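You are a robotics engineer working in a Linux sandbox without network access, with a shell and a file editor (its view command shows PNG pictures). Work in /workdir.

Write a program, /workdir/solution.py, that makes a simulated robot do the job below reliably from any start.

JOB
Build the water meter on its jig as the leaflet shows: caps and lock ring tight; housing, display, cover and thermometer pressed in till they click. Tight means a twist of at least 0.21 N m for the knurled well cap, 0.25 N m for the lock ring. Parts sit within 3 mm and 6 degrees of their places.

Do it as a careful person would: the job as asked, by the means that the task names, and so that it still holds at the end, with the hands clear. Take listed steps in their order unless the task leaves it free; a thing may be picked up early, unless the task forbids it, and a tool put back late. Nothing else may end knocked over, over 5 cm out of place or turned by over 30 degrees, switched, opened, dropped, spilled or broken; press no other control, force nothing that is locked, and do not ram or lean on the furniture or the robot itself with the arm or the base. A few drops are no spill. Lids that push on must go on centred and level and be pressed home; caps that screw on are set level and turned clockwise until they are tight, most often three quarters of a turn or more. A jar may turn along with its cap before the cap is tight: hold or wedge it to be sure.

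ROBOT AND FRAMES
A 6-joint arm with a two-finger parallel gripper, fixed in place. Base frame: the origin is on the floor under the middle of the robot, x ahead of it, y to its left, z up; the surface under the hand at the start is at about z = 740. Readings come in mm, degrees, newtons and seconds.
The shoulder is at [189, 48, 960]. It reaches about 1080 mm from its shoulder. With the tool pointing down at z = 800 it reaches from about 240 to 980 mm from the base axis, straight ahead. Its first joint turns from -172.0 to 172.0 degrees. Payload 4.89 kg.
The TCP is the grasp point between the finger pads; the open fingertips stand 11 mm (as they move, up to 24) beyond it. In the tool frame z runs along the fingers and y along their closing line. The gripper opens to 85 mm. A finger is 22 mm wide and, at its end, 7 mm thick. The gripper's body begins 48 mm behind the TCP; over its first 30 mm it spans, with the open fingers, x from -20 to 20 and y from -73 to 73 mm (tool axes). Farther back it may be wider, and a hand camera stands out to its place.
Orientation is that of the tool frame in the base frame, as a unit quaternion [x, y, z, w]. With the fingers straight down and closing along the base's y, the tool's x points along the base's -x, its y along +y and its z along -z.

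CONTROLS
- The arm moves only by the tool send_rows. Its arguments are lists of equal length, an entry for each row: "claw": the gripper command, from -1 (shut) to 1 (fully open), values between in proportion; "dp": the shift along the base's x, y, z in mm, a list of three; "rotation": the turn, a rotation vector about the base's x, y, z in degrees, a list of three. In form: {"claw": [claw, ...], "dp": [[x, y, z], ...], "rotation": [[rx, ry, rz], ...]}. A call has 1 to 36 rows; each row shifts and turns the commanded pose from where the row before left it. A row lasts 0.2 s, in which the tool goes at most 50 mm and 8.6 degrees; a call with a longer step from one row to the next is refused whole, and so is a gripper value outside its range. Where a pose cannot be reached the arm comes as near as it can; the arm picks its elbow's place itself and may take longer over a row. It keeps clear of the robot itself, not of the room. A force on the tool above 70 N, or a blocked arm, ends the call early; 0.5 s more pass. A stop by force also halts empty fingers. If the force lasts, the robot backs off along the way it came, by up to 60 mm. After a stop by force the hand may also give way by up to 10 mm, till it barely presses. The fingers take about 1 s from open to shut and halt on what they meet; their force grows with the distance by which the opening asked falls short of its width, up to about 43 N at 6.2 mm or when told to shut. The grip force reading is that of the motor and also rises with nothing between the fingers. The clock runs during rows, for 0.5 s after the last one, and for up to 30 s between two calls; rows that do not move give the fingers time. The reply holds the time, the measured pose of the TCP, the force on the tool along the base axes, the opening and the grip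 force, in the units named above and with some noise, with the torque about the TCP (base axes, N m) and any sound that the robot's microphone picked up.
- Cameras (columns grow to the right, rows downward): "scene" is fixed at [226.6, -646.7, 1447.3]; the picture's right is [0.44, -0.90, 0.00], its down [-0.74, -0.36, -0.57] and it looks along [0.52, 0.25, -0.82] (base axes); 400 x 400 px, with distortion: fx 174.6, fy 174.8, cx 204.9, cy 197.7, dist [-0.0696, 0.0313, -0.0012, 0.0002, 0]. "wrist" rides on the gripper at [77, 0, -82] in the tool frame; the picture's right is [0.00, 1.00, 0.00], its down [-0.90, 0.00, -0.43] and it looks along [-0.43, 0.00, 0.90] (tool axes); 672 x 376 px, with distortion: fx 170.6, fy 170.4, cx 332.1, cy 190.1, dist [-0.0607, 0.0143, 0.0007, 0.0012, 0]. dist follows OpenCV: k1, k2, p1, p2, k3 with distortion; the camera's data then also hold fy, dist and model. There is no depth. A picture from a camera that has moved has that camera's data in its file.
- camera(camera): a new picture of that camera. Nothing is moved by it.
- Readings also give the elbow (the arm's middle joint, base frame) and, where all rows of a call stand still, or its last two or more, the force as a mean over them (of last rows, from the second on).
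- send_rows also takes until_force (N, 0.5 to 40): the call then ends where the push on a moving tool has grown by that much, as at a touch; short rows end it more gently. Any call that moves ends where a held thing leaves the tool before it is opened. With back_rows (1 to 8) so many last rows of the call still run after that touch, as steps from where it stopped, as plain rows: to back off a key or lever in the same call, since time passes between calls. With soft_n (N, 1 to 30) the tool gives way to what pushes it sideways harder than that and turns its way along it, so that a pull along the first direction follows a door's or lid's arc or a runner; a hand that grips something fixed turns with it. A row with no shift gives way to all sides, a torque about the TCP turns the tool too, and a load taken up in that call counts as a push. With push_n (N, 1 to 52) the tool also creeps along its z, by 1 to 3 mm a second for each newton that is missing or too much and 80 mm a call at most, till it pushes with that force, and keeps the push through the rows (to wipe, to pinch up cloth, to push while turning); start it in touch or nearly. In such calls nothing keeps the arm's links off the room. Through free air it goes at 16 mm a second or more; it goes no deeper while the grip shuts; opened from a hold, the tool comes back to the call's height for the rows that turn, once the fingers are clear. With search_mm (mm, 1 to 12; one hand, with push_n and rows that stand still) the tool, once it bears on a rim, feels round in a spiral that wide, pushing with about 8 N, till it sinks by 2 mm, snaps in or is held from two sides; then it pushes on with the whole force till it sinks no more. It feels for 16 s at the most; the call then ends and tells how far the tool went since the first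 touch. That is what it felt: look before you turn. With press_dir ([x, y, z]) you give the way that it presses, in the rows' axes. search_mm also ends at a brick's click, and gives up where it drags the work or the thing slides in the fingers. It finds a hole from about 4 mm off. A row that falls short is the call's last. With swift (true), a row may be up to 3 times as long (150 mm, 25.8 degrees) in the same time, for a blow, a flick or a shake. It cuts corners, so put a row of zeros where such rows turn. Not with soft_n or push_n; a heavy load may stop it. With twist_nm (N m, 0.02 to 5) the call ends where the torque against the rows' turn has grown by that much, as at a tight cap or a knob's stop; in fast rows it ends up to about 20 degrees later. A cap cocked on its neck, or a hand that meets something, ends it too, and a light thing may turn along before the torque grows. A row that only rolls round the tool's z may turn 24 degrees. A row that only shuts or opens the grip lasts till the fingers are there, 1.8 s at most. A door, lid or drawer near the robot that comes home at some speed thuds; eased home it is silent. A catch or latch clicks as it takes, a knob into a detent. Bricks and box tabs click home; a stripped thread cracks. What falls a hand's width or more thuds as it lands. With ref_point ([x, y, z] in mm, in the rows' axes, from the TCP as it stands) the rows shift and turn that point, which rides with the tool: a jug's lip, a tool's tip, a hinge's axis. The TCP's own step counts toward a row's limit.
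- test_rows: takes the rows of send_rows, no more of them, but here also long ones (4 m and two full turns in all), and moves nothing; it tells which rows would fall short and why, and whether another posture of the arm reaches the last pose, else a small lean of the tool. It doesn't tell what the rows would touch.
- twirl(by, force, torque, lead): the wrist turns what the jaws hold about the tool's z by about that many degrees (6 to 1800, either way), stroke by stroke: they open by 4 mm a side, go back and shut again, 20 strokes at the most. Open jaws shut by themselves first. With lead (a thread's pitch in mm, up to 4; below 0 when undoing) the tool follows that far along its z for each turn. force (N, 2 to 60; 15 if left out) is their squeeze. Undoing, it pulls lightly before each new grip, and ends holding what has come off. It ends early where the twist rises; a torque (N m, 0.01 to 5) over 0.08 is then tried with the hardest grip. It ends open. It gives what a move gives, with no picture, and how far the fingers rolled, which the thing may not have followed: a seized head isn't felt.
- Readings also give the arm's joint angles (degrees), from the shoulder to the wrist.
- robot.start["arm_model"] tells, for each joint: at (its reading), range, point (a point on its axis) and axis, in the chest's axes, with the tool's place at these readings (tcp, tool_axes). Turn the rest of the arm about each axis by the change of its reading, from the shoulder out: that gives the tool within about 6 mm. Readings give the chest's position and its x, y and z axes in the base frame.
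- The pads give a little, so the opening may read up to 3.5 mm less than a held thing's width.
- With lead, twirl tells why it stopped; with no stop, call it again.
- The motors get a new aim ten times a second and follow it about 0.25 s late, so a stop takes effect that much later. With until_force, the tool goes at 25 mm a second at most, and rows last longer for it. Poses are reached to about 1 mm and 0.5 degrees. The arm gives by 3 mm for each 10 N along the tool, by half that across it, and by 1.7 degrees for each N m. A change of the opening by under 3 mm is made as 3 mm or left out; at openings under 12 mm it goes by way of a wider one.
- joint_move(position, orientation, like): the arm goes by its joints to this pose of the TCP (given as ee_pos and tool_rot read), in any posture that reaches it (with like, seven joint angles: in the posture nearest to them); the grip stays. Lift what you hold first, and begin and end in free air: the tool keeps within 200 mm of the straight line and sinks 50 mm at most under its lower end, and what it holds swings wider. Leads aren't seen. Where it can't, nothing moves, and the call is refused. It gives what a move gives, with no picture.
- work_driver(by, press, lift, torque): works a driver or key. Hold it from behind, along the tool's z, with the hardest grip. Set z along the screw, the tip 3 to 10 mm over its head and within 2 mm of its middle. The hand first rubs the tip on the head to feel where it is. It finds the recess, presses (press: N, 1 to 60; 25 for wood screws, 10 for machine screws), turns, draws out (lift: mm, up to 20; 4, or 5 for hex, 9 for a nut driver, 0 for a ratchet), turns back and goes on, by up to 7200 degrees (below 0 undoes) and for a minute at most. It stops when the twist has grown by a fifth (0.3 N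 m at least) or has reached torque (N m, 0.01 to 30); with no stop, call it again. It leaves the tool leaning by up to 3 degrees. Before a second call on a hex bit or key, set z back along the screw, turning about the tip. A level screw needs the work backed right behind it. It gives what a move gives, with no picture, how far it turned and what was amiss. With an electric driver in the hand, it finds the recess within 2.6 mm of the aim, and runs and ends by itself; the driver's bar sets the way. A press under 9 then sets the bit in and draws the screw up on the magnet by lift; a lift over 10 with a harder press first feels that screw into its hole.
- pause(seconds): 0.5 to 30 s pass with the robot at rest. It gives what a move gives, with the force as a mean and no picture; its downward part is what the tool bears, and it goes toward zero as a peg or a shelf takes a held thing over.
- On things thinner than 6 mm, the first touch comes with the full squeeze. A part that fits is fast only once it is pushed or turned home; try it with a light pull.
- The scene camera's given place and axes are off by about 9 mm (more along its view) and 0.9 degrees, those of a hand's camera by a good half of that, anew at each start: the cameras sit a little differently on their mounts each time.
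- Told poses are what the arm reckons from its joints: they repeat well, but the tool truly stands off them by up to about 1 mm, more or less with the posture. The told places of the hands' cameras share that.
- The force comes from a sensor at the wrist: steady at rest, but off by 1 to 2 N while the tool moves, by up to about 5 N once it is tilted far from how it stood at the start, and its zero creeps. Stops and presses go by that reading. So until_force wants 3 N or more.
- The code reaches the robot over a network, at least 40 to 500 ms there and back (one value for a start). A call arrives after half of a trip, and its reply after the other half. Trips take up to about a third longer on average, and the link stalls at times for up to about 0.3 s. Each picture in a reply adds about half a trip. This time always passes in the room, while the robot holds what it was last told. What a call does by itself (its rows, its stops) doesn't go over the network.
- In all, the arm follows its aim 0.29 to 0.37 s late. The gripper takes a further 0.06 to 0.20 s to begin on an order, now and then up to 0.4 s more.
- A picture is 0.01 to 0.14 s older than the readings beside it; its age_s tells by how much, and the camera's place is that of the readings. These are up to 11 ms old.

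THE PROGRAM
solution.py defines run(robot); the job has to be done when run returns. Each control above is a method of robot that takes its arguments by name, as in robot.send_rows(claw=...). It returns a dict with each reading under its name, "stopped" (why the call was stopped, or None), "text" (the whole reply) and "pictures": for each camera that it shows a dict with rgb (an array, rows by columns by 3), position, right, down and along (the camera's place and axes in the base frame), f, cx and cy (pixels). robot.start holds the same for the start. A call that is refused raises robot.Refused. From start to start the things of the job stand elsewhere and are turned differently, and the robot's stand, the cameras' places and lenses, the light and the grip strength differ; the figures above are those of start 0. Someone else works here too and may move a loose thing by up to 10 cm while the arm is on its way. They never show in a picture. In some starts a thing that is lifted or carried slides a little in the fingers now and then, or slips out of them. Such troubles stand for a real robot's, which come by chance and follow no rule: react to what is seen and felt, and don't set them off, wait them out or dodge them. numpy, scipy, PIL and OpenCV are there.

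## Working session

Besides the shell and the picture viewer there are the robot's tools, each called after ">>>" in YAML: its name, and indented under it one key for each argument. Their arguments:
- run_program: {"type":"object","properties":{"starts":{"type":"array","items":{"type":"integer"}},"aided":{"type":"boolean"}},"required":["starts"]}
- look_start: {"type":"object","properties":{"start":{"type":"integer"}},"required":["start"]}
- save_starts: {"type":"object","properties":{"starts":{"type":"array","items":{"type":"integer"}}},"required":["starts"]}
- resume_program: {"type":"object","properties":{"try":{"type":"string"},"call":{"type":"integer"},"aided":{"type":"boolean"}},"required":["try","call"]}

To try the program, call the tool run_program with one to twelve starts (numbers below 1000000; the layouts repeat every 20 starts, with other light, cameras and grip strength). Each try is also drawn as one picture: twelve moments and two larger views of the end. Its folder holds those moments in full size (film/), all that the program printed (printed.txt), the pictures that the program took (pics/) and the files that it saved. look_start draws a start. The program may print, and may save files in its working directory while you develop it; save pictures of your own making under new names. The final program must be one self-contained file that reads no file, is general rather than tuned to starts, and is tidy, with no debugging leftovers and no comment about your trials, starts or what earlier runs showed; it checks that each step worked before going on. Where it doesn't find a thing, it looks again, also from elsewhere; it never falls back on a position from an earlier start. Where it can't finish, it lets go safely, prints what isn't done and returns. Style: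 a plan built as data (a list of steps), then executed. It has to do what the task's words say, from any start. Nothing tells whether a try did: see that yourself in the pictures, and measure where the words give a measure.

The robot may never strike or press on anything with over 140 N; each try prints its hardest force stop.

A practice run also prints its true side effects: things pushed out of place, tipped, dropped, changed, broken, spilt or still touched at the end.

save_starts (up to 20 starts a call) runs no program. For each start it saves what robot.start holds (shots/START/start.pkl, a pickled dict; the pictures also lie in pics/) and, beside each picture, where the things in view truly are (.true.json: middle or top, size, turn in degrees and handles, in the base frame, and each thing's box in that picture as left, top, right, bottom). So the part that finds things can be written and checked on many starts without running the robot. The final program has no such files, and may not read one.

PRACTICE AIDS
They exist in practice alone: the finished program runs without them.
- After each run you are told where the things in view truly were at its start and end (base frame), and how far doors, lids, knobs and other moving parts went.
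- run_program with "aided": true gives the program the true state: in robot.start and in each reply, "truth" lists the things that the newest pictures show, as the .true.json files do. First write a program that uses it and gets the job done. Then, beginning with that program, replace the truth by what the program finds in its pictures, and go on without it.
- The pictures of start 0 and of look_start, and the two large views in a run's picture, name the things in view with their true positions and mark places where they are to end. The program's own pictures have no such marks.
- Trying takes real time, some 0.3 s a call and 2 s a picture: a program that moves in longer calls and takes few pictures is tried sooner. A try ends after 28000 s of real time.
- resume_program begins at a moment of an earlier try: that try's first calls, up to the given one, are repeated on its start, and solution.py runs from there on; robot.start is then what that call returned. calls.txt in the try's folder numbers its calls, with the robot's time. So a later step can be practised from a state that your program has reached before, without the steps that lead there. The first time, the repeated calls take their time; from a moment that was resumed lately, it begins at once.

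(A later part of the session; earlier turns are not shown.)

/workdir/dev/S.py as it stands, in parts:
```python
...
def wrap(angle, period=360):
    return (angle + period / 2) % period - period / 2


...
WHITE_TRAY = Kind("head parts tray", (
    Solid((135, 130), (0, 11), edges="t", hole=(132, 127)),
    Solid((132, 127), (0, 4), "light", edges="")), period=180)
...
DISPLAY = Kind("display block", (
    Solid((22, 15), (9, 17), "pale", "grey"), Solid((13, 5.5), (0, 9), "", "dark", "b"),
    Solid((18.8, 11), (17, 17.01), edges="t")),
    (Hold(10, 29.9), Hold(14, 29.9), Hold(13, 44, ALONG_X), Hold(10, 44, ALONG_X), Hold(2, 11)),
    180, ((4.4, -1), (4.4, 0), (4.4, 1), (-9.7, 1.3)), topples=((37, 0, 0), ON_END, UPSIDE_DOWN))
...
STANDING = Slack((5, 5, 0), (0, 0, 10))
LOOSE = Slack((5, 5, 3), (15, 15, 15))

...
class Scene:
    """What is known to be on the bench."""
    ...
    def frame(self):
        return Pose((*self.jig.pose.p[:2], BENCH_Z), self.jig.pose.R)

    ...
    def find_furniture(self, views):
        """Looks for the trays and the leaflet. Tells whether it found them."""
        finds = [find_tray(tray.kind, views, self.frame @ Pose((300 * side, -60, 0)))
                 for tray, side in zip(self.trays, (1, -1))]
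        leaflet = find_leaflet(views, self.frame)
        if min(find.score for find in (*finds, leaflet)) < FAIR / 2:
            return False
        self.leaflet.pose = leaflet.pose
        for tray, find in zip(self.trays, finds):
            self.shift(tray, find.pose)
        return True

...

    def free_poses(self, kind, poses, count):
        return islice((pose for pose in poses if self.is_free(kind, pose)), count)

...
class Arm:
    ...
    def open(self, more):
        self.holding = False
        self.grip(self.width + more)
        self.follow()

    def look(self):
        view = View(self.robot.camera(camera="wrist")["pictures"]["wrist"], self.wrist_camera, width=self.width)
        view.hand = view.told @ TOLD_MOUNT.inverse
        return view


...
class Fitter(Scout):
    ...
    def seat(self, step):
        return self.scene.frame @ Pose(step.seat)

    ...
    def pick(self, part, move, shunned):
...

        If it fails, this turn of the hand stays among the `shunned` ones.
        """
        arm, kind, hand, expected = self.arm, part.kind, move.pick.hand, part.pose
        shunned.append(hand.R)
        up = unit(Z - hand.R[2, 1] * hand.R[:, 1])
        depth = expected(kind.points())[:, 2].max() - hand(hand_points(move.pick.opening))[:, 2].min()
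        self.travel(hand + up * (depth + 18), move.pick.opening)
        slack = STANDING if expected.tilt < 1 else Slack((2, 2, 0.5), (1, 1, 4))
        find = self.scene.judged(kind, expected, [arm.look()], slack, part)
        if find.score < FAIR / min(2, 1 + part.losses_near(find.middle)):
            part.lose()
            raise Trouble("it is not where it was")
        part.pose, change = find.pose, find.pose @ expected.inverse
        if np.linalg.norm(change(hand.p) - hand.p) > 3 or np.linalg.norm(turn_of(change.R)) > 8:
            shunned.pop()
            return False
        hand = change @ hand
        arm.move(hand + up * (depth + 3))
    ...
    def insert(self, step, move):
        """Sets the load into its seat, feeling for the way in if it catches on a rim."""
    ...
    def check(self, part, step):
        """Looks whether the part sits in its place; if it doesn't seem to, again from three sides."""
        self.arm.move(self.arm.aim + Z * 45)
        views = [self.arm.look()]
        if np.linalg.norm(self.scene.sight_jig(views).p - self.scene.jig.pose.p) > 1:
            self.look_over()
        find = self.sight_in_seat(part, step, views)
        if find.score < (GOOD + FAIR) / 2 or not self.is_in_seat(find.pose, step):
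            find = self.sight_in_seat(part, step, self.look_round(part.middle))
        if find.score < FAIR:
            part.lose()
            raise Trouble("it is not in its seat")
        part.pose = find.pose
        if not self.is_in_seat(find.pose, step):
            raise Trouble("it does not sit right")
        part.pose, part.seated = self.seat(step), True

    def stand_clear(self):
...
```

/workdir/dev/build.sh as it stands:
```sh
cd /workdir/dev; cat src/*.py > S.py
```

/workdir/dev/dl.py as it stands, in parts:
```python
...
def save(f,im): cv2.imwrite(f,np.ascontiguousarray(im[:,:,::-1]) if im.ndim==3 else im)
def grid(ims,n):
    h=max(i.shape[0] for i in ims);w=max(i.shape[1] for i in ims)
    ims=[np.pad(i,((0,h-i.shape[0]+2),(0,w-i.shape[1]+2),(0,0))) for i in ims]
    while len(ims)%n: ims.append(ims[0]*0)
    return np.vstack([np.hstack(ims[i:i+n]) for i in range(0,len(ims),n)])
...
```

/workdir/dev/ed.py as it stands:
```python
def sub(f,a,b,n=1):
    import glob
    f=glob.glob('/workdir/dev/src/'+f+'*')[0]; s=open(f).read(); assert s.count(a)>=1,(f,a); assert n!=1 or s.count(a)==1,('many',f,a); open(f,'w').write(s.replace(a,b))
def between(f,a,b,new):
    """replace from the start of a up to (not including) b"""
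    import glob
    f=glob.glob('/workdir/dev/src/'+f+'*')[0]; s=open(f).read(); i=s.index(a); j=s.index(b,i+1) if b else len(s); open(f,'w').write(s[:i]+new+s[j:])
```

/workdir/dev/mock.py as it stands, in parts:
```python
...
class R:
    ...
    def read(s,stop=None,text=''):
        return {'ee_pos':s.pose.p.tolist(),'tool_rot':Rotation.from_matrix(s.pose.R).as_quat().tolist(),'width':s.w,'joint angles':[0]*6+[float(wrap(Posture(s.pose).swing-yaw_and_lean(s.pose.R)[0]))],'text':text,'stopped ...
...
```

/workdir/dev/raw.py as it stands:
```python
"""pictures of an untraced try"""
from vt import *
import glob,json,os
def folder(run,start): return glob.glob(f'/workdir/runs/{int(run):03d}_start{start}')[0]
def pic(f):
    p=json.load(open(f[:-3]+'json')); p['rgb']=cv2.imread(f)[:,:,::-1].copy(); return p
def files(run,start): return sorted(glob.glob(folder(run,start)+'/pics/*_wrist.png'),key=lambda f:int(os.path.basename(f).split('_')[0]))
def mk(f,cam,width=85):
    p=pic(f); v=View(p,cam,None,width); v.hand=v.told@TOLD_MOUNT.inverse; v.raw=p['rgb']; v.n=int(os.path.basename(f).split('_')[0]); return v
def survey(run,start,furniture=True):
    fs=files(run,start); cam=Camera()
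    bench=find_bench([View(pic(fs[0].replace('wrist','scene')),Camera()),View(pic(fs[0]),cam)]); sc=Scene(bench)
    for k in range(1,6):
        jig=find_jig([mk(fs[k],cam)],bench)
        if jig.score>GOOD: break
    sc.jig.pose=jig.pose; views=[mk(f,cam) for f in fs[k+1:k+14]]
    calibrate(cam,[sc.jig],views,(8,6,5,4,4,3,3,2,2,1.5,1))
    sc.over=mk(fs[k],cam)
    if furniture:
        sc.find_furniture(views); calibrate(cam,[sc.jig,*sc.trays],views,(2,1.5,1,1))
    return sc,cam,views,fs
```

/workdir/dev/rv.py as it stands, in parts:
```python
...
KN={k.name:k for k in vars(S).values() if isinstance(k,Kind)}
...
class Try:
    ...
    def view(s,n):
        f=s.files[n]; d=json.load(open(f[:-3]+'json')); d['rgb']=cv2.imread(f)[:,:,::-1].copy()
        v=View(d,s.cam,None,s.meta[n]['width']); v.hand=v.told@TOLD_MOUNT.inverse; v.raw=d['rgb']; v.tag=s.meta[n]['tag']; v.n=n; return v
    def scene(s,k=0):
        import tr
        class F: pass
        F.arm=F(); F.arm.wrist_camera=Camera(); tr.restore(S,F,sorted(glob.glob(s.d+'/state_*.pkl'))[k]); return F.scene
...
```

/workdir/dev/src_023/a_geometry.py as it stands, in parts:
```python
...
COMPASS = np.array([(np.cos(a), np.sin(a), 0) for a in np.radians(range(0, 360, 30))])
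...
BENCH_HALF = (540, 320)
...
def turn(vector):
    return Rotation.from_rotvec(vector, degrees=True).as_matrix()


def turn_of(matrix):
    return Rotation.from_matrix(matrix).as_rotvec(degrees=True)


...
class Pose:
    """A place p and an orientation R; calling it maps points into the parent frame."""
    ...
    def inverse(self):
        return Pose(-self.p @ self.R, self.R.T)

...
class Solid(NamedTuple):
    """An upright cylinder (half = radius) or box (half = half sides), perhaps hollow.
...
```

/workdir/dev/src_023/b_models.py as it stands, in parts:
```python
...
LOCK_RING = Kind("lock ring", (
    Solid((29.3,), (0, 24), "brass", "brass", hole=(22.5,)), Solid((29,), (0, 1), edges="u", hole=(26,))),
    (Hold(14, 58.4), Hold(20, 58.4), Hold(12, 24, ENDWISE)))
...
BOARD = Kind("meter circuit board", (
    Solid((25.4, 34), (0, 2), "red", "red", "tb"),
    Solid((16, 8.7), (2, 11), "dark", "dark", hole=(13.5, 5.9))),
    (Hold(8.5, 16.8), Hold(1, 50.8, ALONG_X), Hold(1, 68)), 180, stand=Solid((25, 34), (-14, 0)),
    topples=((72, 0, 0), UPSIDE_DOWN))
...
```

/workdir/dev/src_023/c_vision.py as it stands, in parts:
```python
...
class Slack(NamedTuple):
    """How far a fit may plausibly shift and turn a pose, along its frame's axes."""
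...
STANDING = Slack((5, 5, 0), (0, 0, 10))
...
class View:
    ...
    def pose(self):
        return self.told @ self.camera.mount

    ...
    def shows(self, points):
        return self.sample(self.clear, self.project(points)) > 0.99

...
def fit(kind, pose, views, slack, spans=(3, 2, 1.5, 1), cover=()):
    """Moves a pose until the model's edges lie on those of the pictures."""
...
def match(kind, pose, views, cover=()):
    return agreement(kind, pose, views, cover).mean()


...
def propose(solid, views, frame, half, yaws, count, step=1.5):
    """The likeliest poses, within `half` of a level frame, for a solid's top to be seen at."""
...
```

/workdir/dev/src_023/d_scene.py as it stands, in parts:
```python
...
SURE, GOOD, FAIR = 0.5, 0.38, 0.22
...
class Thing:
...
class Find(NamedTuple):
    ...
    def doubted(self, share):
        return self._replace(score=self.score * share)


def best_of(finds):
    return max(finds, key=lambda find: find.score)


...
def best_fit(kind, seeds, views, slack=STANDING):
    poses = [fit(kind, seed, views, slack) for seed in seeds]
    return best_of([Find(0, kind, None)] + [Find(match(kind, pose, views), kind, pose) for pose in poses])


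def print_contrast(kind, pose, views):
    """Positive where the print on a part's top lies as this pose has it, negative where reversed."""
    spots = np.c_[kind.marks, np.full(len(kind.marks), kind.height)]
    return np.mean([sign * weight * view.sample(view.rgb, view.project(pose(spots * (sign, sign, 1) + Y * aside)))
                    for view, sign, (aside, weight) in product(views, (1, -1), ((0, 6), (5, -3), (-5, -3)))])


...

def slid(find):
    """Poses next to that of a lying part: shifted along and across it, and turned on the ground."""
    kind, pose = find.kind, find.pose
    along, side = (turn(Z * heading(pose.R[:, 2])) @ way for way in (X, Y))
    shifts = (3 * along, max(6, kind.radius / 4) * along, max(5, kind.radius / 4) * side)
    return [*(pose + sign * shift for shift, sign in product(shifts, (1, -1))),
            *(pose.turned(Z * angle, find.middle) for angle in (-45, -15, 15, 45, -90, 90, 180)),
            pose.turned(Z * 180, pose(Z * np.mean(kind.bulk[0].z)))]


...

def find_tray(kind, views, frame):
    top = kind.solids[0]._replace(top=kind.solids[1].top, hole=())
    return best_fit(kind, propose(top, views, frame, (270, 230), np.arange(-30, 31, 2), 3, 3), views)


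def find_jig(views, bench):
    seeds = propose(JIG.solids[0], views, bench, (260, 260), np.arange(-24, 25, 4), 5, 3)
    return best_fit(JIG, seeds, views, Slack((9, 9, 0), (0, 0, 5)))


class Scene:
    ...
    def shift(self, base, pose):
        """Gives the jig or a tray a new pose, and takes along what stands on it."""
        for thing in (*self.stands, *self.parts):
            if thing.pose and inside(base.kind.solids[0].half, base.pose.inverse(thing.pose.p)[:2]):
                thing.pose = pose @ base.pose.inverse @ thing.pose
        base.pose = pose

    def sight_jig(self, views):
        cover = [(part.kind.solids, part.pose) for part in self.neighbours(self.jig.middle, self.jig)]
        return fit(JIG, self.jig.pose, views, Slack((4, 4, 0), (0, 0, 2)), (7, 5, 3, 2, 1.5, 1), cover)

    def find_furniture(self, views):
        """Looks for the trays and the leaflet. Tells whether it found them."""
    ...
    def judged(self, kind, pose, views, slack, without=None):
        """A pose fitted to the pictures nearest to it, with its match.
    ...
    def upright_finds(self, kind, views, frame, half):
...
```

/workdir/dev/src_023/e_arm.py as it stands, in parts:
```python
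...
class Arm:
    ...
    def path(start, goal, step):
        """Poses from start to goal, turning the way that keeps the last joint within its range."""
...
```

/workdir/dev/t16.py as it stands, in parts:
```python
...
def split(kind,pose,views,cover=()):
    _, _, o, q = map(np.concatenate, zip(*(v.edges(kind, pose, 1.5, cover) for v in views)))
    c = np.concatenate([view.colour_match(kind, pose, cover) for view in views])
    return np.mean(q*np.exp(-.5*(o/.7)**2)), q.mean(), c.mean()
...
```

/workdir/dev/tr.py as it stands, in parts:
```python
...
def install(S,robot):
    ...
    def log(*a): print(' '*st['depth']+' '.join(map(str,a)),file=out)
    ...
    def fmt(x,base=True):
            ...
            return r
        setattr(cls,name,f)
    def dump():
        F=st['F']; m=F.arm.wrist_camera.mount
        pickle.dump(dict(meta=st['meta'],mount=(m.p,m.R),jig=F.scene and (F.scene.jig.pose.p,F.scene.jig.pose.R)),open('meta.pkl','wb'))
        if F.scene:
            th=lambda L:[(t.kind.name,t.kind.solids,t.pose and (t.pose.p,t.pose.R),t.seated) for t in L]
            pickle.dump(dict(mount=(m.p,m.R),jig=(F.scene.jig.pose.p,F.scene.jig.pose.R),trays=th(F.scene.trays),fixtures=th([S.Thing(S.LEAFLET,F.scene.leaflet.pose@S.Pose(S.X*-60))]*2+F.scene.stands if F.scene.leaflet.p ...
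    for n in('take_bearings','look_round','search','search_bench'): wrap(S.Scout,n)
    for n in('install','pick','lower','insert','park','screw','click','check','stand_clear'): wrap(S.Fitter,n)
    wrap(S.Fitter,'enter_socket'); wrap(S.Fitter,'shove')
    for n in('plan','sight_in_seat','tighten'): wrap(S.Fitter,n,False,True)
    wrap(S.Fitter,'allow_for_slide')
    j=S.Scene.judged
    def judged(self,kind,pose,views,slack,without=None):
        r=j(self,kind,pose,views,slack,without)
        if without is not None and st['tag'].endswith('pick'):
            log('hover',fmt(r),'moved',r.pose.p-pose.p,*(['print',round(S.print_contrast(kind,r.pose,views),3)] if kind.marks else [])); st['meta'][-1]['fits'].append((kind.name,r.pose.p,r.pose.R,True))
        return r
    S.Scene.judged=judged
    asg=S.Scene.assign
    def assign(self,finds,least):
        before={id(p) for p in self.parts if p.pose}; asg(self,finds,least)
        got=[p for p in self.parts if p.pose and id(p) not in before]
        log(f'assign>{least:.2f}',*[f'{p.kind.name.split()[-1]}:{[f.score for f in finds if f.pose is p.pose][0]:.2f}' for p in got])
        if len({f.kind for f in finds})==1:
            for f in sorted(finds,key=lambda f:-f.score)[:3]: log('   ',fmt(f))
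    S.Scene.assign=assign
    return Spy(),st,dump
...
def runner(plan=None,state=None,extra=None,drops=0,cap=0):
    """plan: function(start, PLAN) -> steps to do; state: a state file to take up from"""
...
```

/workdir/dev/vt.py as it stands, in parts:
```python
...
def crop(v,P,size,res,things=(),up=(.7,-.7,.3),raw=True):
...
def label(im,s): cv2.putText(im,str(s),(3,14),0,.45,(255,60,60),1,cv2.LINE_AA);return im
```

```bash
cd /workdir/dev; cat > t72.py <<'E'
from raw import *
import sys
sc,cam,views,fs=survey(23,316)
F={int(os.path.basename(f).split('_')[0]):f for f in fs}
vs=[mk(F[n],cam) for n in (232,234,236,238,240,242,244,247,249,251,253,255,257)]
old=[t.pose for t in sc.trays]
sc.shift(sc.jig,sc.sight_jig(vs)); sc.find_furniture(vs)
for o,t in zip(old,sc.trays): q=o.inverse@t.pose; print(q.p,q.yaw,match(t.kind,t.pose,vs))
for o,t in zip(old,sc.trays):
  for dy in np.arange(-5,5.1,1):
    p=fit(t.kind,o@Pose((0,dy,0)),vs,STANDING); p2=fit(t.kind,o@Pose((dy,0,0)),vs,STANDING); print(t.kind.name,dy,(o.inverse@p).p,round(match(t.kind,p,vs),2),(o.inverse@p2).p,round(match(t.kind,p2,vs),2))
E
python3 t72.py
```

```text
[ 0.1  -3.54 -0.  ] 0.021967661966790675 0.49494986930916834
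[-0.13 -0.09  0.  ] -0.04242592876058502 0.4920959664206733
head parts tray -5.0 [ 0.1  -3.53  0.  ] 0.49 [-2.88 -0.03  0.  ] 0.39
head parts tray -4.0 [ 0.1  -3.54  0.  ] 0.5 [-2.87 -0.03  0.  ] 0.39
head parts tray -3.0 [ 0.1  -3.53  0.  ] 0.5 [ 0.09 -0.02  0.  ] 0.59
head parts tray -2.0 [ 0.09 -0.02  0.  ] 0.59 [ 0.09 -0.03  0.  ] 0.59
head parts tray -1.0 [ 0.09 -0.03  0.  ] 0.59 [ 0.09 -0.03  0.  ] 0.59
head parts tray 0.0 [ 0.09 -0.03  0.  ] 0.59 [ 0.09 -0.03  0.  ] 0.59
head parts tray 1.0 [ 0.09 -0.03  0.  ] 0.59 [ 0.09 -0.03  0.  ] 0.59
head parts tray 2.0 [ 0.09 -0.02  0.  ] 0.59 [ 0.09 -0.02  0.  ] 0.59
head parts tray 3.0 [ 0.1   2.97 -0.  ] 0.46 [ 0.09 -0.02  0.  ] 0.59
head parts tray 4.0 [ 0.1   2.99 -0.  ] 0.46 [ 3.41 -0.02  0.  ] 0.45
head parts tray 5.0 [ 0.1  3.  -0. ] 0.46 [ 3.41 -0.02  0.  ] 0.45
wet parts tray -5.0 [-0.16 -3.61 -0.  ] 0.33 [-3.28 -0.07  0.  ] 0.41
wet parts tray -4.0 [-0.13 -3.08 -0.  ] 0.34 [-3.27 -0.07  0.  ] 0.41
wet parts tray -3.0 [-0.18 -0.09 -0.  ] 0.49 [-3.26 -0.07  0.  ] 0.41
wet parts tray -2.0 [-0.18 -0.09 -0.  ] 0.49 [-0.18 -0.09 -0.  ] 0.49
wet parts tray -1.0 [-0.17 -0.1  -0.  ] 0.49 [-0.18 -0.1  -0.  ] 0.49
wet parts tray 0.0 [-0.18 -0.09 -0.  ] 0.49 [-0.18 -0.09 -0.  ] 0.49
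wet parts tray 1.0 [-0.18 -0.09 -0.  ] 0.49 [-0.18 -0.09 -0.  ] 0.49
wet parts tray 2.0 [-0.18 -0.09 -0.  ] 0.49 [ 2.25 -0.09  0.  ] 0.45
wet parts tray 3.0 [-0.17 -0.07 -0.  ] 0.49 [ 2.32 -0.09  0.  ] 0.44
wet parts tray 4.0 [-0.15  2.25 -0.  ] 0.42 [ 2.34 -0.09  0.  ] 0.44
wet parts tray 5.0 [-0.15  5.63 -0.  ] 0.34 [ 2.34 -0.09  0.  ] 0.44
```

```bash
cd /workdir/dev; cat rv.py | head -50; cat t69.py | head -40
```

```text
"""views of a try: load(run,start) -> dict n->View ; CLI: rv.py run start size n:kind ... (crops with the logged fits)"""
from vt import *
import sys,glob,json,re
KN={k.name:k for k in vars(S).values() if isinstance(k,Kind)}
def folder(run,start): return glob.glob(f'/workdir/runs/{int(run):03d}_start{start}')[0]
class Try:
    def __init__(s,run,start):
        s.d=folder(run,start); m=pickle.load(open(s.d+'/meta.pkl','rb')); s.cam=Camera(); s.cam.mount=Pose(*m['mount']); s.meta={e['n']:e for e in m['meta']}; s.jig=Pose(*m['jig'])
        s.files=sorted(f for f in glob.glob(s.d+'/pics/*_wrist.png') if not f.endswith('/000_wrist.png')); s.files.sort(key=lambda f:int(f.split('/')[-1].split('_')[0]))
        s.files=dict(zip(sorted(s.meta),s.files[-len(s.meta):] if len(s.files)>len(s.meta)+3 else s.files))
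    def view(s,n):
        f=s.files[n]; d=json.load(open(f[:-3]+'json')); d['rgb']=cv2.imread(f)[:,:,::-1].copy()
        v=View(d,s.cam,None,s.meta[n]['width']); v.hand=v.told@TOLD_MOUNT.inverse; v.raw=d['rgb']; v.tag=s.meta[n]['tag']; v.n=n; return v
    def scene(s,k=0):
        import tr
        class F: pass
        F.arm=F(); F.arm.wrist_camera=Camera(); tr.restore(S,F,sorted(glob.glob(s.d+'/state_*.pkl'))[k]); return F.scene
    def crop(s,n,size=100,px=220):
        v=s.view(n); fits=[(KN[k],Pose(p,R) if base else v.hand@Pose(p,R)) for k,p,R,base in s.meta[n]['fits'][:1]]
        P=fits[0][1](Z*fits[0][0].height/2) if fits else v.hand((0,0,60))
        return label(crop(v,P,size,size/px,fits,up=Z),f'{n} {v.tag}')
if __name__=='__main__':
    t=Try(*sys.argv[1:3]); pat=sys.argv[4]
    ns=[n for n,e in t.meta.items() if re.search(pat,f'#{n} '+e['tag'])]
    size=float(sys.argv[3])
    ims=[t.crop(n,size) if size else label(t.view(n).raw.copy(),f'{n} {t.meta[n]["tag"]}') for n in ns]
    dl.save('a.png',dl.grid(ims,min(len(ims),6 if size else 2)))
"""old against new model on the logged pick/check pictures"""
from rv import *
import importlib.util,collections
sp=importlib.util.spec_from_file_location('O','sol_022.py'); O=importlib.util.module_from_spec(sp); sys.modules['O']=O; sp.loader.exec_module(O)
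res=collections.defaultdict(list)
for start in (161,162,163,164,166,168,170,171,173,175,176,179):
    t=Try(21,start); st=sorted(glob.glob(t.d+'/state_*.pkl'))
    for name in sys.argv[1:]:
        k=getattr(S,name); old=Kind('o',tuple(Solid(*s) for s in getattr(O,name).solids))
        for n,e in t.meta.items():
            for kn,p,R,base in e['fits'][:1]:
                if kn==k.name and base and e['tag'].split()[-1] in('pick','check'):
                    sc=t.scene(max(i for i,f in enumerate(st) if int(f[-8:-4])<=n)); pose=Pose(p,R); v=t.view(n)
                    cover=[(x.kind.solids,x.pose) for x in sc.neighbours(pose.p) if x.kind is not k]
                    r=[match(m,fit(m,pose,[v],STANDING,cover=cover),[v],cover) for m in (old,k)]
                    if r[0]>.15: res[name,e['tag'].split()[-1]].append(r)
for k,v in res.items(): v=np.array(v); print(k,len(v),'mean',v.mean(0).round(2),'min',v.min(0).round(2))
```

```bash
cd /workdir/dev; python3 - <<'E'
from ed import *
between('d_','def find_tray(','def find_jig(','''def find_tray(kind, views, frame):
    top = kind.solids[0]._replace(top=kind.solids[1].top, hole=())
    find = best_fit(kind, propose(top, views, frame, (270, 230), np.arange(-30, 31, 2), 3, 3), views)
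    return best_fit(kind, nudged(find.pose), views) if find.pose else find


''')
sub('d_','''def slid(find):''','''def nudged(pose):
    """A pose and those a little beside it, since a fit can take an edge for its neighbour."""
    return [pose + turn(Z * pose.yaw) @ shift for shift in product((0, -3, 3), (0, -3, 3), (0,))]


def slid(find):''')
E
sh build.sh; cat > t73.py <<'E'
from rv import *
import collections,time
res=collections.defaultdict(list); rng=np.random.default_rng(0); T=[]
for start in (161,162,164,166,168,170,171,173,175,176,179):
    t=Try(21,start); st=sorted(glob.glob(t.d+'/state_*.pkl'))
    for n,e in t.meta.items():
        for kn,p,R,base in e['fits'][:1]:
            if base and e['tag'].split()[-1]=='pick':
                k=KN[kn]; sc=t.scene(max(i for i,f in enumerate(st) if int(f[-8:-4])<=n)); pose=Pose(p,R); v=t.view(n)
                sc.parts=[x for x in sc.parts if x.kind is not k]; part=Thing(k,pose)
                slack = STANDING if pose.tilt < 1 else Slack((2, 2, 0.5), (1, 1, 4))
                f0=sc.judged(k,pose,[v],slack,part)
                def both_(p):
                    t0=time.time(); F=[sc.judged(k,q,[v],slack,part) for q in nudged(p)]; T.append(time.time()-t0)
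                    return F[0],best_of(F[1:])
                a,b=both_(pose)
                if np.linalg.norm(b.middle-a.middle)>1 and b.score>a.score: print(start,n,kn,'tilt',round(pose.tilt),'direct',round(a.score,2),'nb',round(b.score,2),round(np.linalg.norm(b.middle-a.middle),1))
                if f0.score>.3:
                    a,b=both_(pose+3.7*COMPASS[rng.integers(12)]); c=best_of([a,b.doubted(.85)])
                    res[kn].append([np.linalg.norm(x.middle-f0.middle)<1 for x in (a,c)]+[a.score>FAIR and np.linalg.norm(a.middle-f0.middle)>1])
                if k.marks and pose.tilt<60: print('   print',start,n,kn,round(f0.score,2),round(print_contrast(k,f0.pose,[v]),3))
for k,v in res.items(): print(k,len(v),np.mean(v,0))
print(np.mean(T),np.max(T))
E
python3 t73.py
```

```text
161 301 measuring chamber tilt 74 direct 0.13 nb 0.15 2.2
161 437 impeller tilt 0 direct 0.37 nb 0.39 1.8
161 548 head housing tilt 0 direct 0.0 nb 0.01 4.6
   print 161 692 display block 0.72 0.195
161 708 plug-in thermometer tilt 90 direct 0.18 nb 0.47 5.3
   print 161 754 head cover 0.59 0.495
162 93 mesh strainer tilt 89 direct 0.24 nb 0.29 5.6
162 292 measuring chamber tilt 0 direct 0.03 nb 0.03 4.6
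162 421 measuring chamber tilt 92 direct 0.19 nb 0.2 5.1
164 143 mesh strainer tilt 90 direct 0.3 nb 0.39 3.9
   print 164 793 display block 0.72 0.208
   print 164 815 display block 0.68 0.226
   print 164 852 head cover 0.57 0.588
166 562 shield ring tilt 0 direct 0.08 nb 0.08 3.0
166 586 head housing tilt 0 direct 0.04 nb 0.04 4.5
166 657 meter circuit board tilt 0 direct 0.08 nb 0.18 7.0
166 681 display block tilt 0 direct 0.14 nb 0.21 5.0
   print 166 681 display block 0.14 0.05
   print 166 692 display block 0.74 0.107
166 711 plug-in thermometer tilt 90 direct 0.04 nb 0.07 3.4
   print 166 759 head cover 0.26 0.095
   print 166 762 head cover 0.17 0.019
   print 166 771 head cover 0.56 0.437
   print 166 791 head cover 0.53 0.449
168 84 mesh strainer tilt 89 direct 0.3 nb 0.34 4.9
171 193 mesh strainer tilt 90 direct 0.34 nb 0.36 3.8
   print 171 645 display block 0.71 0.118
   print 171 682 head cover 0.54 0.641
   print 171 698 head cover 0.56 0.573
173 414 impeller tilt 0 direct 0.02 nb 0.09 4.0
   print 173 661 display block 0.73 0.101
   print 173 810 display block 0.7 0.141
   print 173 863 head cover 0.59 0.486
   print 173 876 head cover 0.6 0.473
   print 175 872 display block 0.69 0.165
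   print 175 904 head cover 0.62 0.491
   print 175 917 head cover 0.61 0.451
176 614 measuring chamber tilt 106 direct 0.22 nb 0.28 7.3
179 251 knurled well cap tilt 9 direct 0.13 nb 0.28 5.2
mesh strainer 22 [0.5 0.8 0.2]
non-return cartridge 22 [0.6 1.  0.3]
knurled well cap 40 [0.9 1.  0.1]
measuring chamber 19 [0.2 1.  0.8]
impeller 15 [0.5 0.9 0.1]
bowl seal 19 [0.3 1.  0.1]
drive magnet 8 [0. 1. 0.]
sealing bell 7 [1. 1. 0.]
lock ring 10 [1. 1. 0.]
shield ring 8 [0.1 1.  0.9]
head housing 10 [0.1 1.  0.8]
lithium cell 26 [0.7 1.  0. ]
meter circuit board 9 [0.3 1.  0.3]
display block 10 [0.1 1.  0.9]
plug-in thermometer 9 [0.2 1.  0.3]
head cover 10 [0.8 1.  0. ]
0.19915198722080876 0.7093675136566162
```

```bash
cd /workdir/dev; cat > t74.py <<'E'
from rv import *
for start,n in ((161,708),(162,93),(164,143),(168,84),(171,193),(176,614),(179,251),(161,437)):
    t=Try(21,start); st=sorted(glob.glob(t.d+'/state_*.pkl')); e=t.meta[n]; kn,p,R,base=e['fits'][0]
    k=KN[kn]; sc=t.scene(max(i for i,f in enumerate(st) if int(f[-8:-4])<=n)); pose=Pose(p,R); v=t.view(n)
    sc.parts=[x for x in sc.parts if x.kind is not k]; part=Thing(k,pose)
    slack = STANDING if pose.tilt < 1 else Slack((2, 2, 0.5), (1, 1, 4))
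    F=[sc.judged(k,q,[v],slack,part) for q in nudged(pose)]; a,b=F[0],best_of(F[1:])
    tr=[x for x in e['truth'] if x['name']==kn]
    if tr:
        c=min((np.array(x['centre']) for x in tr),key=lambda c:np.linalg.norm(c-a.middle))
        print(start,n,kn,'direct',round(a.score,2),(a.middle-c)@a.pose.R,'nb',round(b.score,2),(b.middle-c)@a.pose.R)
E
python3 t74.py
```

```text
162 93 mesh strainer direct 0.24 [0.8 1.7 0.9] nb 0.29 [ 0.5 -1.8 -3.4]
164 143 mesh strainer direct 0.3 [-0.3 -2.5  1.4] nb 0.39 [-0.3 -2.5 -2.6]
168 84 mesh strainer direct 0.3 [-0.3  0.5 -0.5] nb 0.34 [-0.4 -2.2 -4.6]
171 193 mesh strainer direct 0.34 [-0.4 -0.2  0.3] nb 0.36 [-0.3 -0.5 -3.5]
176 614 measuring chamber direct 0.22 [-1.3  0.9  1.5] nb 0.28 [ 0.9 -3.5 -3.9]
179 251 knurled well cap direct 0.13 [ 54.6 -10.6   9.5] nb 0.28 [55.3 -5.5 10.3]
161 437 impeller direct 0.37 [-0.9  2.3 -0.2] nb 0.39 [-0.   0.7 -0.2]
```

```bash
cd /workdir/dev; python3 - <<'E'
from ed import *
sub('g_','''        slack = STANDING if expected.tilt < 1 else Slack((2, 2, 0.5), (1, 1, 4))
        find = self.scene.judged(kind, expected, [arm.look()], slack, part)
''','''        find = self.scene.confirmed(part, [arm.look()])
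''')
sub('d_','''    def free_poses(self''','''    def confirmed(self, part, views):
        """A known part measured anew. A pose beside the expected one has to be clearly better."""
        slack, doubt = (STANDING, 0.9) if part.pose.tilt < 1 else (LYING, 0.7)
        find, *others = (self.judged(part.kind, pose, views, slack, part) for pose in nudged(part.pose))
        return best_of([find, best_of(others).doubted(doubt)])

    def free_poses(self''')
sub('c_','''LOOSE = Slack(''','''LYING = Slack((2, 2, 0.5), (1, 1, 4))
LOOSE = Slack(''')
sub('g_','''        part.pose, part.seated = self.seat(step), True
''','''        if step.kind.marks and abs(wrap(find.pose.yaw - self.seat(step).yaw)) > 90:
            print(f"{step.kind.name}: its print faces the wrong way")
        part.pose, part.seated = self.seat(step), True
''')
s=open('tr.py').read()
a=s.index("    j=S.Scene.judged"); b=s.index("    asg=S.Scene.assign")
s=s[:a]+'''    j=S.Scene.confirmed
    def confirmed(self,part,views):
        r=j(self,part,views); kind=part.kind
        log('hover',fmt(r),'moved',r.pose.p-part.pose.p,*(['print',round(S.print_contrast(kind,r.pose,views),3)] if kind.marks else [])); st['meta'][-1]['fits'].append((kind.name,r.pose.p,r.pose.R,True))
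        return r
    S.Scene.confirmed=confirmed
'''+s[b:]
s=s.replace("for n in('take_bearings','look_round',","for n in('take_bearings','look_over','look_round',")
open('tr.py','w').write(s)
E
sh build.sh; awk 'length>120' S.py; cat > t72.py <<'E'
from raw import *
import sys,time
sc,cam,views,fs=survey(23,316)
F={int(os.path.basename(f).split('_')[0]):f for f in fs}
vs=[mk(F[n],cam) for n in (232,234,236,238,240,242,244,247,249,251,253,255,257)]
old=[t.pose for t in sc.trays]; t0=time.time()
sc.shift(sc.jig,sc.sight_jig(vs)); sc.find_furniture(vs); print(time.time()-t0)
for o,t in zip(old,sc.trays): q=o.inverse@t.pose; print(q.p,q.yaw,match(t.kind,t.pose,vs))
for n in (496,500):
    f=sc.confirmed(Thing(DISPLAY,Pose((286,-484,744),yaw=13)+sc.frame.R@(2,-3.5,0)),[mk(F[n],cam,44)]); print(f.score,f.pose.p,f.pose.yaw)
E
python3 t72.py
cat > t75.py <<'E'
"""tray and jig errors of the survey against the truth printed by the run"""
from raw import *
T={312:((317,-549,-136),(710,-114,-140)),313:((425,-509,-139),(815,-112,-135)),314:((352,-449,-139),(784,-22,-120)),317:((283,-430,-132),(690,-10,-140)),318:((343,-415,-135),(742,-40,-135)),319:((536,-461,-135),(937,-42,-137)),320:((359,-538,-136),(771,-124,-138)),321:((394,-391,-135),(801,-17,-132)),322:((430,-496,-135),(806,-81,-130)),323:((292,-533,-125),(688,-103,-138))}
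for s,tt in T.items():
    sc,cam,views,fs=survey(23,s)
    print(s,[(np.round(t.pose.p[:2]-x[:2],1).tolist(),round(float(wrap(t.pose.yaw-x[2],180)),1),round(float(match(t.kind,t.pose,views)),2)) for t,x in zip(sc.trays,tt)],flush=True)
E
python3 t75.py
```

```text
3.8671696186065674
[ 0.09 -0.02 -0.  ] 0.01031316725046305 0.586824447248489
[-0.05 -0.    0.  ] 0.007371310097286224 0.4955751174917838
0.5953503072220018 [ 285.42 -484.36  744.  ] 12.806727150044797
0.6371831196077861 [ 285.42 -484.56  744.  ] 12.78484928685216
312 [([0.4, 1.0], 0.1, 0.59), ([-2.4, 2.2], -0.2, 0.44)]
313 [([-2.9, 1.8], 0.2, 0.55), ([-2.9, 1.5], -0.1, 0.34)]
314 [([1.1, -0.0], -0.2, 0.61), ([0.8, 0.8], 0.4, 0.6)]
317 [([0.7, -0.3], 0.0, 0.42), ([-3.4, -0.3], 0.2, 0.4)]
318 [([-0.8, -0.5], -0.3, 0.6), ([-1.0, -1.3], 0.3, 0.52)]
319 [([-0.6, -0.9], -0.0, 0.6), ([-0.1, -0.6], -0.3, 0.56)]
320 [([0.5, 0.4], 0.2, 0.49), ([-2.3, 2.3], -0.1, 0.43)]
321 [([0.4, 0.3], -0.0, 0.58), ([-2.0, 1.1], -0.3, 0.58)]
322 [([-1.2, 2.4], 0.1, 0.52), ([-1.1, 2.1], 0.1, 0.44)]
323 [([-3.3, 2.0], 0.1, 0.5), ([-1.6, 2.0], -0.2, 0.45)]
```

```bash
cd /workdir/dev; cat > t76.py <<'E'
from raw import *
T={313:((668,-336),(692,-116),(329,-513)),323:((526,-336),(565,-100),(199,-560)),317:((526,-265),(559,-16),(188,-445))}
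ims=[]
for s,(j,ring,board) in T.items():
    sc,cam,views,fs=survey(23,s)
    print(s,'jig',sc.jig.pose.p[:2]-j,'mount',cam.mount.p,turn_of(cam.mount.R))
    for k,x in ((LOCK_RING,ring),(BOARD,board)):
        f=best_of(sc.upright_finds(k,views,sc.bench,BENCH_HALF)); print('  ',k.name,round(f.score,2),f.pose.p[:2]-x)
    for t in sc.trays:
        print('  ',[round(float(match(t.kind,fit(t.kind,p,views,STANDING),views)),2) for p in nudged(t.pose)])
        for c in ((135,130,11),(-135,-130,11)):
            P=t.pose(c); v=sorted(views,key=lambda v:np.linalg.norm(v.pose.p-P)+1e3*(not v.shows(P[None])[0]))[0]
            ims.append(label(crop(v,P,60,.2,[(t.kind,t.pose)]),s))
dl.save('a.png',dl.grid(ims,4))
E
python3 t76.py
```

```text
313 jig [-0.37 -0.37] mount [-1.67  2.31 -0.52] [-0.44 -0.12 -0.34]
   lock ring 0.71 [-1.03 -0.09]
   meter circuit board 0.57 [-0.77 -0.97]
   [0.55, 0.38, 0.53, 0.55, 0.38, 0.53, 0.55, 0.38, 0.53]
   [0.34, 0.29, 0.31, 0.25, 0.23, 0.24, 0.34, 0.3, 0.31]
323 jig [0.53 0.06] mount [-3.96  1.25  3.34] [-0.26  0.24 -0.27]
   lock ring 0.73 [-0.02 -0.08]
   meter circuit board 0.59 [ 0.05 -0.12]
   [0.5, 0.39, 0.48, 0.5, 0.4, 0.48, 0.5, 0.39, 0.48]
   [0.45, 0.45, 0.39, 0.45, 0.45, 0.37, 0.45, 0.38, 0.38]
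317 jig [ 0.55 -0.66] mount [ 4.88  4.11 -4.22] [ 0.27  0.26 -0.33]
   lock ring 0.58 [ 0.5  -0.26]
   meter circuit board 0.5 [-0.13 -0.89]
   [0.42, 0.42, 0.37, 0.42, 0.42, 0.37, 0.42, 0.42, 0.37]
   [0.4, 0.4, 0.3, 0.4, 0.4, 0.31, 0.4, 0.4, 0.3]
```

View /workdir/dev/a.png

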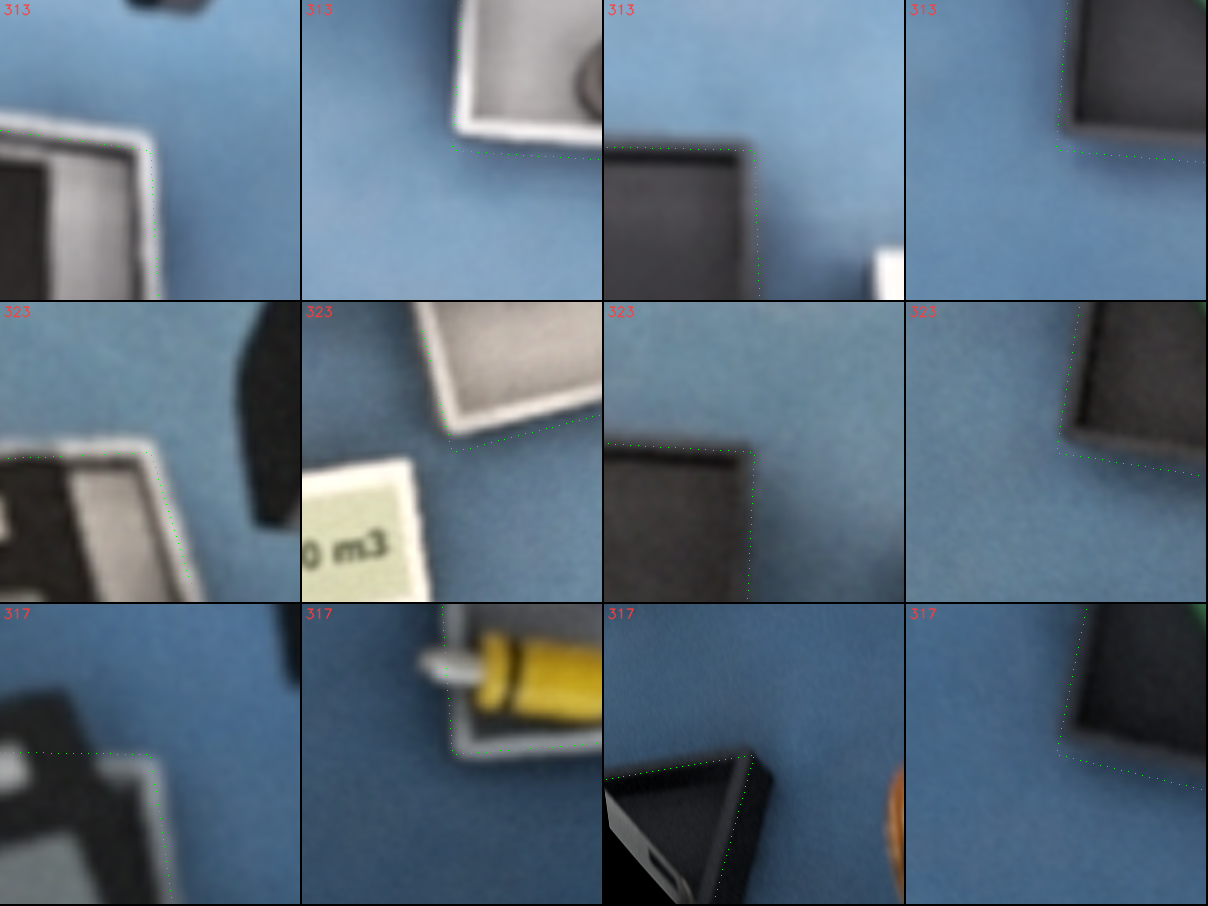

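```bash
cd /workdir/dev; cat > t77.py <<'E'
from raw import *
import dataclasses
T={312:((317,-549,-136),(710,-114,-140)),313:((425,-509,-139),(815,-112,-135)),314:((352,-449,-139),(784,-22,-120)),316:((359,-567,-135),(762,-163,-148)),317:((283,-430,-132),(690,-10,-140)),318:((343,-415,-135),(742,-40,-135)),319:((536,-461,-135),(937,-42,-137)),320:((359,-538,-136),(771,-124,-138)),321:((394,-391,-135),(801,-17,-132)),322:((430,-496,-135),(806,-81,-130)),323:((292,-533,-125),(688,-103,-138))}
def var(k,a,b,w,h=11,e='th'): return dataclasses.replace(k,solids=(Solid((a,b),(0,h),edges=e,hole=(a-w,b-w)),k.solids[1]))
V=[(135,130,3,11,'t'),(135,130,3,11),(135,130,3,12),(135,130,3,10),(134.6,129.6,3,11),(135,130,2.5,11),(135,130,3.5,11)]
R=[]
for s,tt in T.items():
    sc,cam,views,fs=survey(23,s,False); row=[]
    for t,x in zip(sc.trays,tt):
        p0=Pose((*x[:2],740),yaw=x[2]); r=[]
        for v in V:
            k=var(t.kind,*v); vs=sorted(views,key=lambda v:np.linalg.norm(v.pose.p-p0.p))
            P=[fit(k,p,views,STANDING) for p in nudged(p0)[:4]+nudged(p0)[6:7]] if v in V[:2] else [fit(k,p0,views,STANDING)]; m=[match(k,p,views) for p in P]
            r.append(m[0])
            if v in V[:2]: print(s,t.kind.name[:4],v[-1],np.round(m,2),(p0.inverse@P[int(np.argmax(m))]).p[:2],end='  ')
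        print(flush=True); row.append(r)
    R.append(row)
print(np.mean(R,0).round(3).tolist())
E
python3 t77.py
```

```text
312 head t [0.57 0.57 0.48 0.57 0.39] [-0.89 -0.48]  312 head 11 [0.49 0.49 0.45 0.45 0.36] [-0.83 -0.57]  
312 wet  t [0.34 0.44 0.34 0.4  0.34] [ 0.55 -3.17]  312 wet  11 [0.47 0.42 0.47 0.47 0.46] [ 0.19 -0.05]  
313 head t [0.52 0.55 0.52 0.53 0.52] [ 1.07 -3.28]  313 head 11 [0.52 0.5  0.47 0.47 0.52] [ 1.22 -0.03]  
313 wet  t [0.31 0.34 0.27 0.24 0.31] [ 1.08 -3.03]  313 wet  11 [0.35 0.33 0.25 0.23 0.35] [ 0.97 -0.4 ]  
314 head t [0.6  0.55 0.6  0.6  0.48] [-0.75  0.74]  314 head 11 [0.58 0.51 0.58 0.51 0.45] [-0.64  0.71]  
314 wet  t [0.6  0.48 0.51 0.6  0.38] [-1.07  0.22]  314 wet  11 [0.6  0.52 0.6  0.6  0.49] [-1.01  0.33]  
316 head t [0.56 0.5  0.56 0.56 0.56] [0.16 1.07]  316 head 11 [0.53 0.46 0.53 0.46 0.53] [0.31 0.93]  
316 wet  t [0.47 0.47 0.33 0.38 0.47] [ 0.24 -1.82]  316 wet  11 [0.48 0.43 0.48 0.48 0.43] [0.12 0.96]  
317 head t [0.4  0.38 0.39 0.39 0.4 ] [-0.14  0.45]  317 head 11 [0.36 0.33 0.33 0.34 0.36] [ 0.23 -0.12]  
317 wet  t [0.3  0.4  0.35 0.29 0.3 ] [ 2.98 -2.13]  317 wet  11 [0.39 0.32 0.39 0.23 0.39] [2.27 0.6 ]  
318 head t [0.6  0.6  0.5  0.42 0.6 ] [ 0.93 -0.21]  318 head 11 [0.56 0.46 0.48 0.49 0.56] [ 0.96 -0.24]  
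318 wet  t [0.52 0.43 0.43 0.4  0.52] [1.63 0.24]  318 wet  11 [0.55 0.44 0.55 0.4  0.55] [1.54 0.48]  
319 head t [0.58 0.5  0.48 0.43 0.58] [1.1  0.21]  319 head 11 [0.57 0.49 0.48 0.49 0.57] [1.09 0.14]  
319 wet  t [0.55 0.52 0.45 0.42 0.55] [0.32 0.34]  319 wet  11 [0.58 0.52 0.46 0.58 0.48] [0.31 0.57]  
320 head t [0.48 0.45 0.39 0.48 0.48] [-0.72 -0.01]  320 head 11 [0.43 0.39 0.37 0.41 0.43] [-0.46 -0.25]  
320 wet  t [0.43 0.44 0.32 0.36 0.43] [ 0.21 -3.3 ]  320 wet  11 [0.43 0.43 0.41 0.43 0.37] [-0.05 -0.47]  
321 head t [0.56 0.5  0.46 0.56 0.56] [-0.35  0.05]  321 head 11 [0.53 0.47 0.42 0.46 0.53] [-0.3  -0.06]  
321 wet  t [0.55 0.58 0.43 0.56 0.55] [ 0.6  -2.21]  321 wet  11 [0.55 0.48 0.55 0.55 0.47] [ 0.58 -0.01]  
322 head t [0.48 0.52 0.48 0.48 0.48] [-0.88 -2.5 ]  322 head 11 [0.5  0.47 0.5  0.45 0.32] [-0.64  0.8 ]  
322 wet  t [0.43 0.44 0.37 0.43 0.43] [-0.92 -2.18]  322 wet  11 [0.45 0.41 0.34 0.45 0.39] [-1.13  0.08]  
323 head t [0.47 0.5  0.47 0.47 0.47] [ 0.24 -3.7 ]  323 head 11 [0.49 0.45 0.42 0.45 0.49] [ 0.38 -0.67]  
323 wet  t [0.37 0.45 0.32 0.38 0.38] [-0.1  -2.47]  323 wet  11 [0.43 0.4  0.43 0.43 0.39] [-0.24 -0.15]  
[[0.53, 0.505, 0.43, 0.448, 0.457, 0.457, 0.498], [0.443, 0.48, 0.42, 0.416, 0.451, 0.467, 0.436]]
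```

```bash
cd /workdir/dev; python3 - <<'E'
from ed import *
sub('b_','Solid((135, 130), (0, 11), edges="t", hole=(132, 127))','Solid((135, 130), (0, 11), edges="th", hole=(132, 127))',2)
between('d_','def find_tray(','def find_jig(','''def find_tray(tray, views, frame):
    """Its last place has the advantage, since the two edges of its rim look alike."""
    kind = tray.kind
    top = kind.solids[0]._replace(top=kind.solids[1].top, hole=())
    rough = best_fit(kind, propose(top, views, frame, (270, 230), np.arange(-30, 31, 2), 3, 3), views)
    return best_of([best_fit(kind, nudged(rough.pose) if rough.pose else [], views).doubted(0.85),
                    best_fit(kind, [tray.pose] if tray.pose else [], views)])


''')
sub('d_','find_tray(tray.kind, views','find_tray(tray, views')
E
sh build.sh; awk 'length>120' S.py; python3 t72.py; python3 t75.py; timeout 400 python3 mock2.py 2>&1 | head -8
```

```text
4.713473796844482
[ 0.01 -0.02 -0.  ] -0.04334548459821963 0.5402672992223044
[0.05 0.01 0.  ] 0.009639885730738424 0.49975900022395237
0.5968617732459643 [ 285.36 -484.33  744.  ] 12.817235592926735
0.6373992988252336 [ 285.48 -484.6   744.  ] 12.788362145236938
312 [([0.3, 1.0], 0.1, 0.5), ([-0.1, 0.0], -0.3, 0.47)]
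313 [([-1.0, -0.8], 0.1, 0.53), ([-1.0, -0.3], -0.1, 0.35)]
314 [([0.9, -0.1], -0.2, 0.58), ([0.8, 0.7], 0.4, 0.61)]
317 [([-0.0, -0.2], 0.1, 0.39), ([-1.3, -1.9], 0.2, 0.39)]
318 [([-1.0, -0.5], -0.3, 0.56), ([-0.9, -1.3], 0.3, 0.56)]
319 [([-0.7, -0.8], -0.0, 0.58), ([0.0, -0.7], -0.3, 0.6)]
320 [([-0.1, 0.3], 0.2, 0.46), ([-0.3, 0.4], -0.1, 0.43)]
321 [([0.1, 0.3], -0.0, 0.54), ([-0.4, -0.4], -0.3, 0.55)]
322 [([0.9, -0.1], 0.1, 0.5), ([0.8, 0.8], 0.1, 0.45)]
323 [([-0.8, 0.3], 0.0, 0.5), ([0.1, 0.4], -0.2, 0.43)]
shove Trouble it did not stay where it was put 14s
plan (False, 'lying') 10s
fetch Trouble it is not where it was 11s
check Trouble it is not in its seat 5s
locate Trouble the lithium cell is nowhere in sight 35s
lithium cell True 8s
knurled well cap True 3s
display block True 2s
```

```bash
cd /workdir/dev; rm -rf src_024; cp -r src src_024; cat > ../solution.py <<'E'
import sys
sys.path.insert(0, "/workdir/dev")
import tr
run = tr.runner(drops=0.42, cap=750)
E
```

```text
(no output)
```

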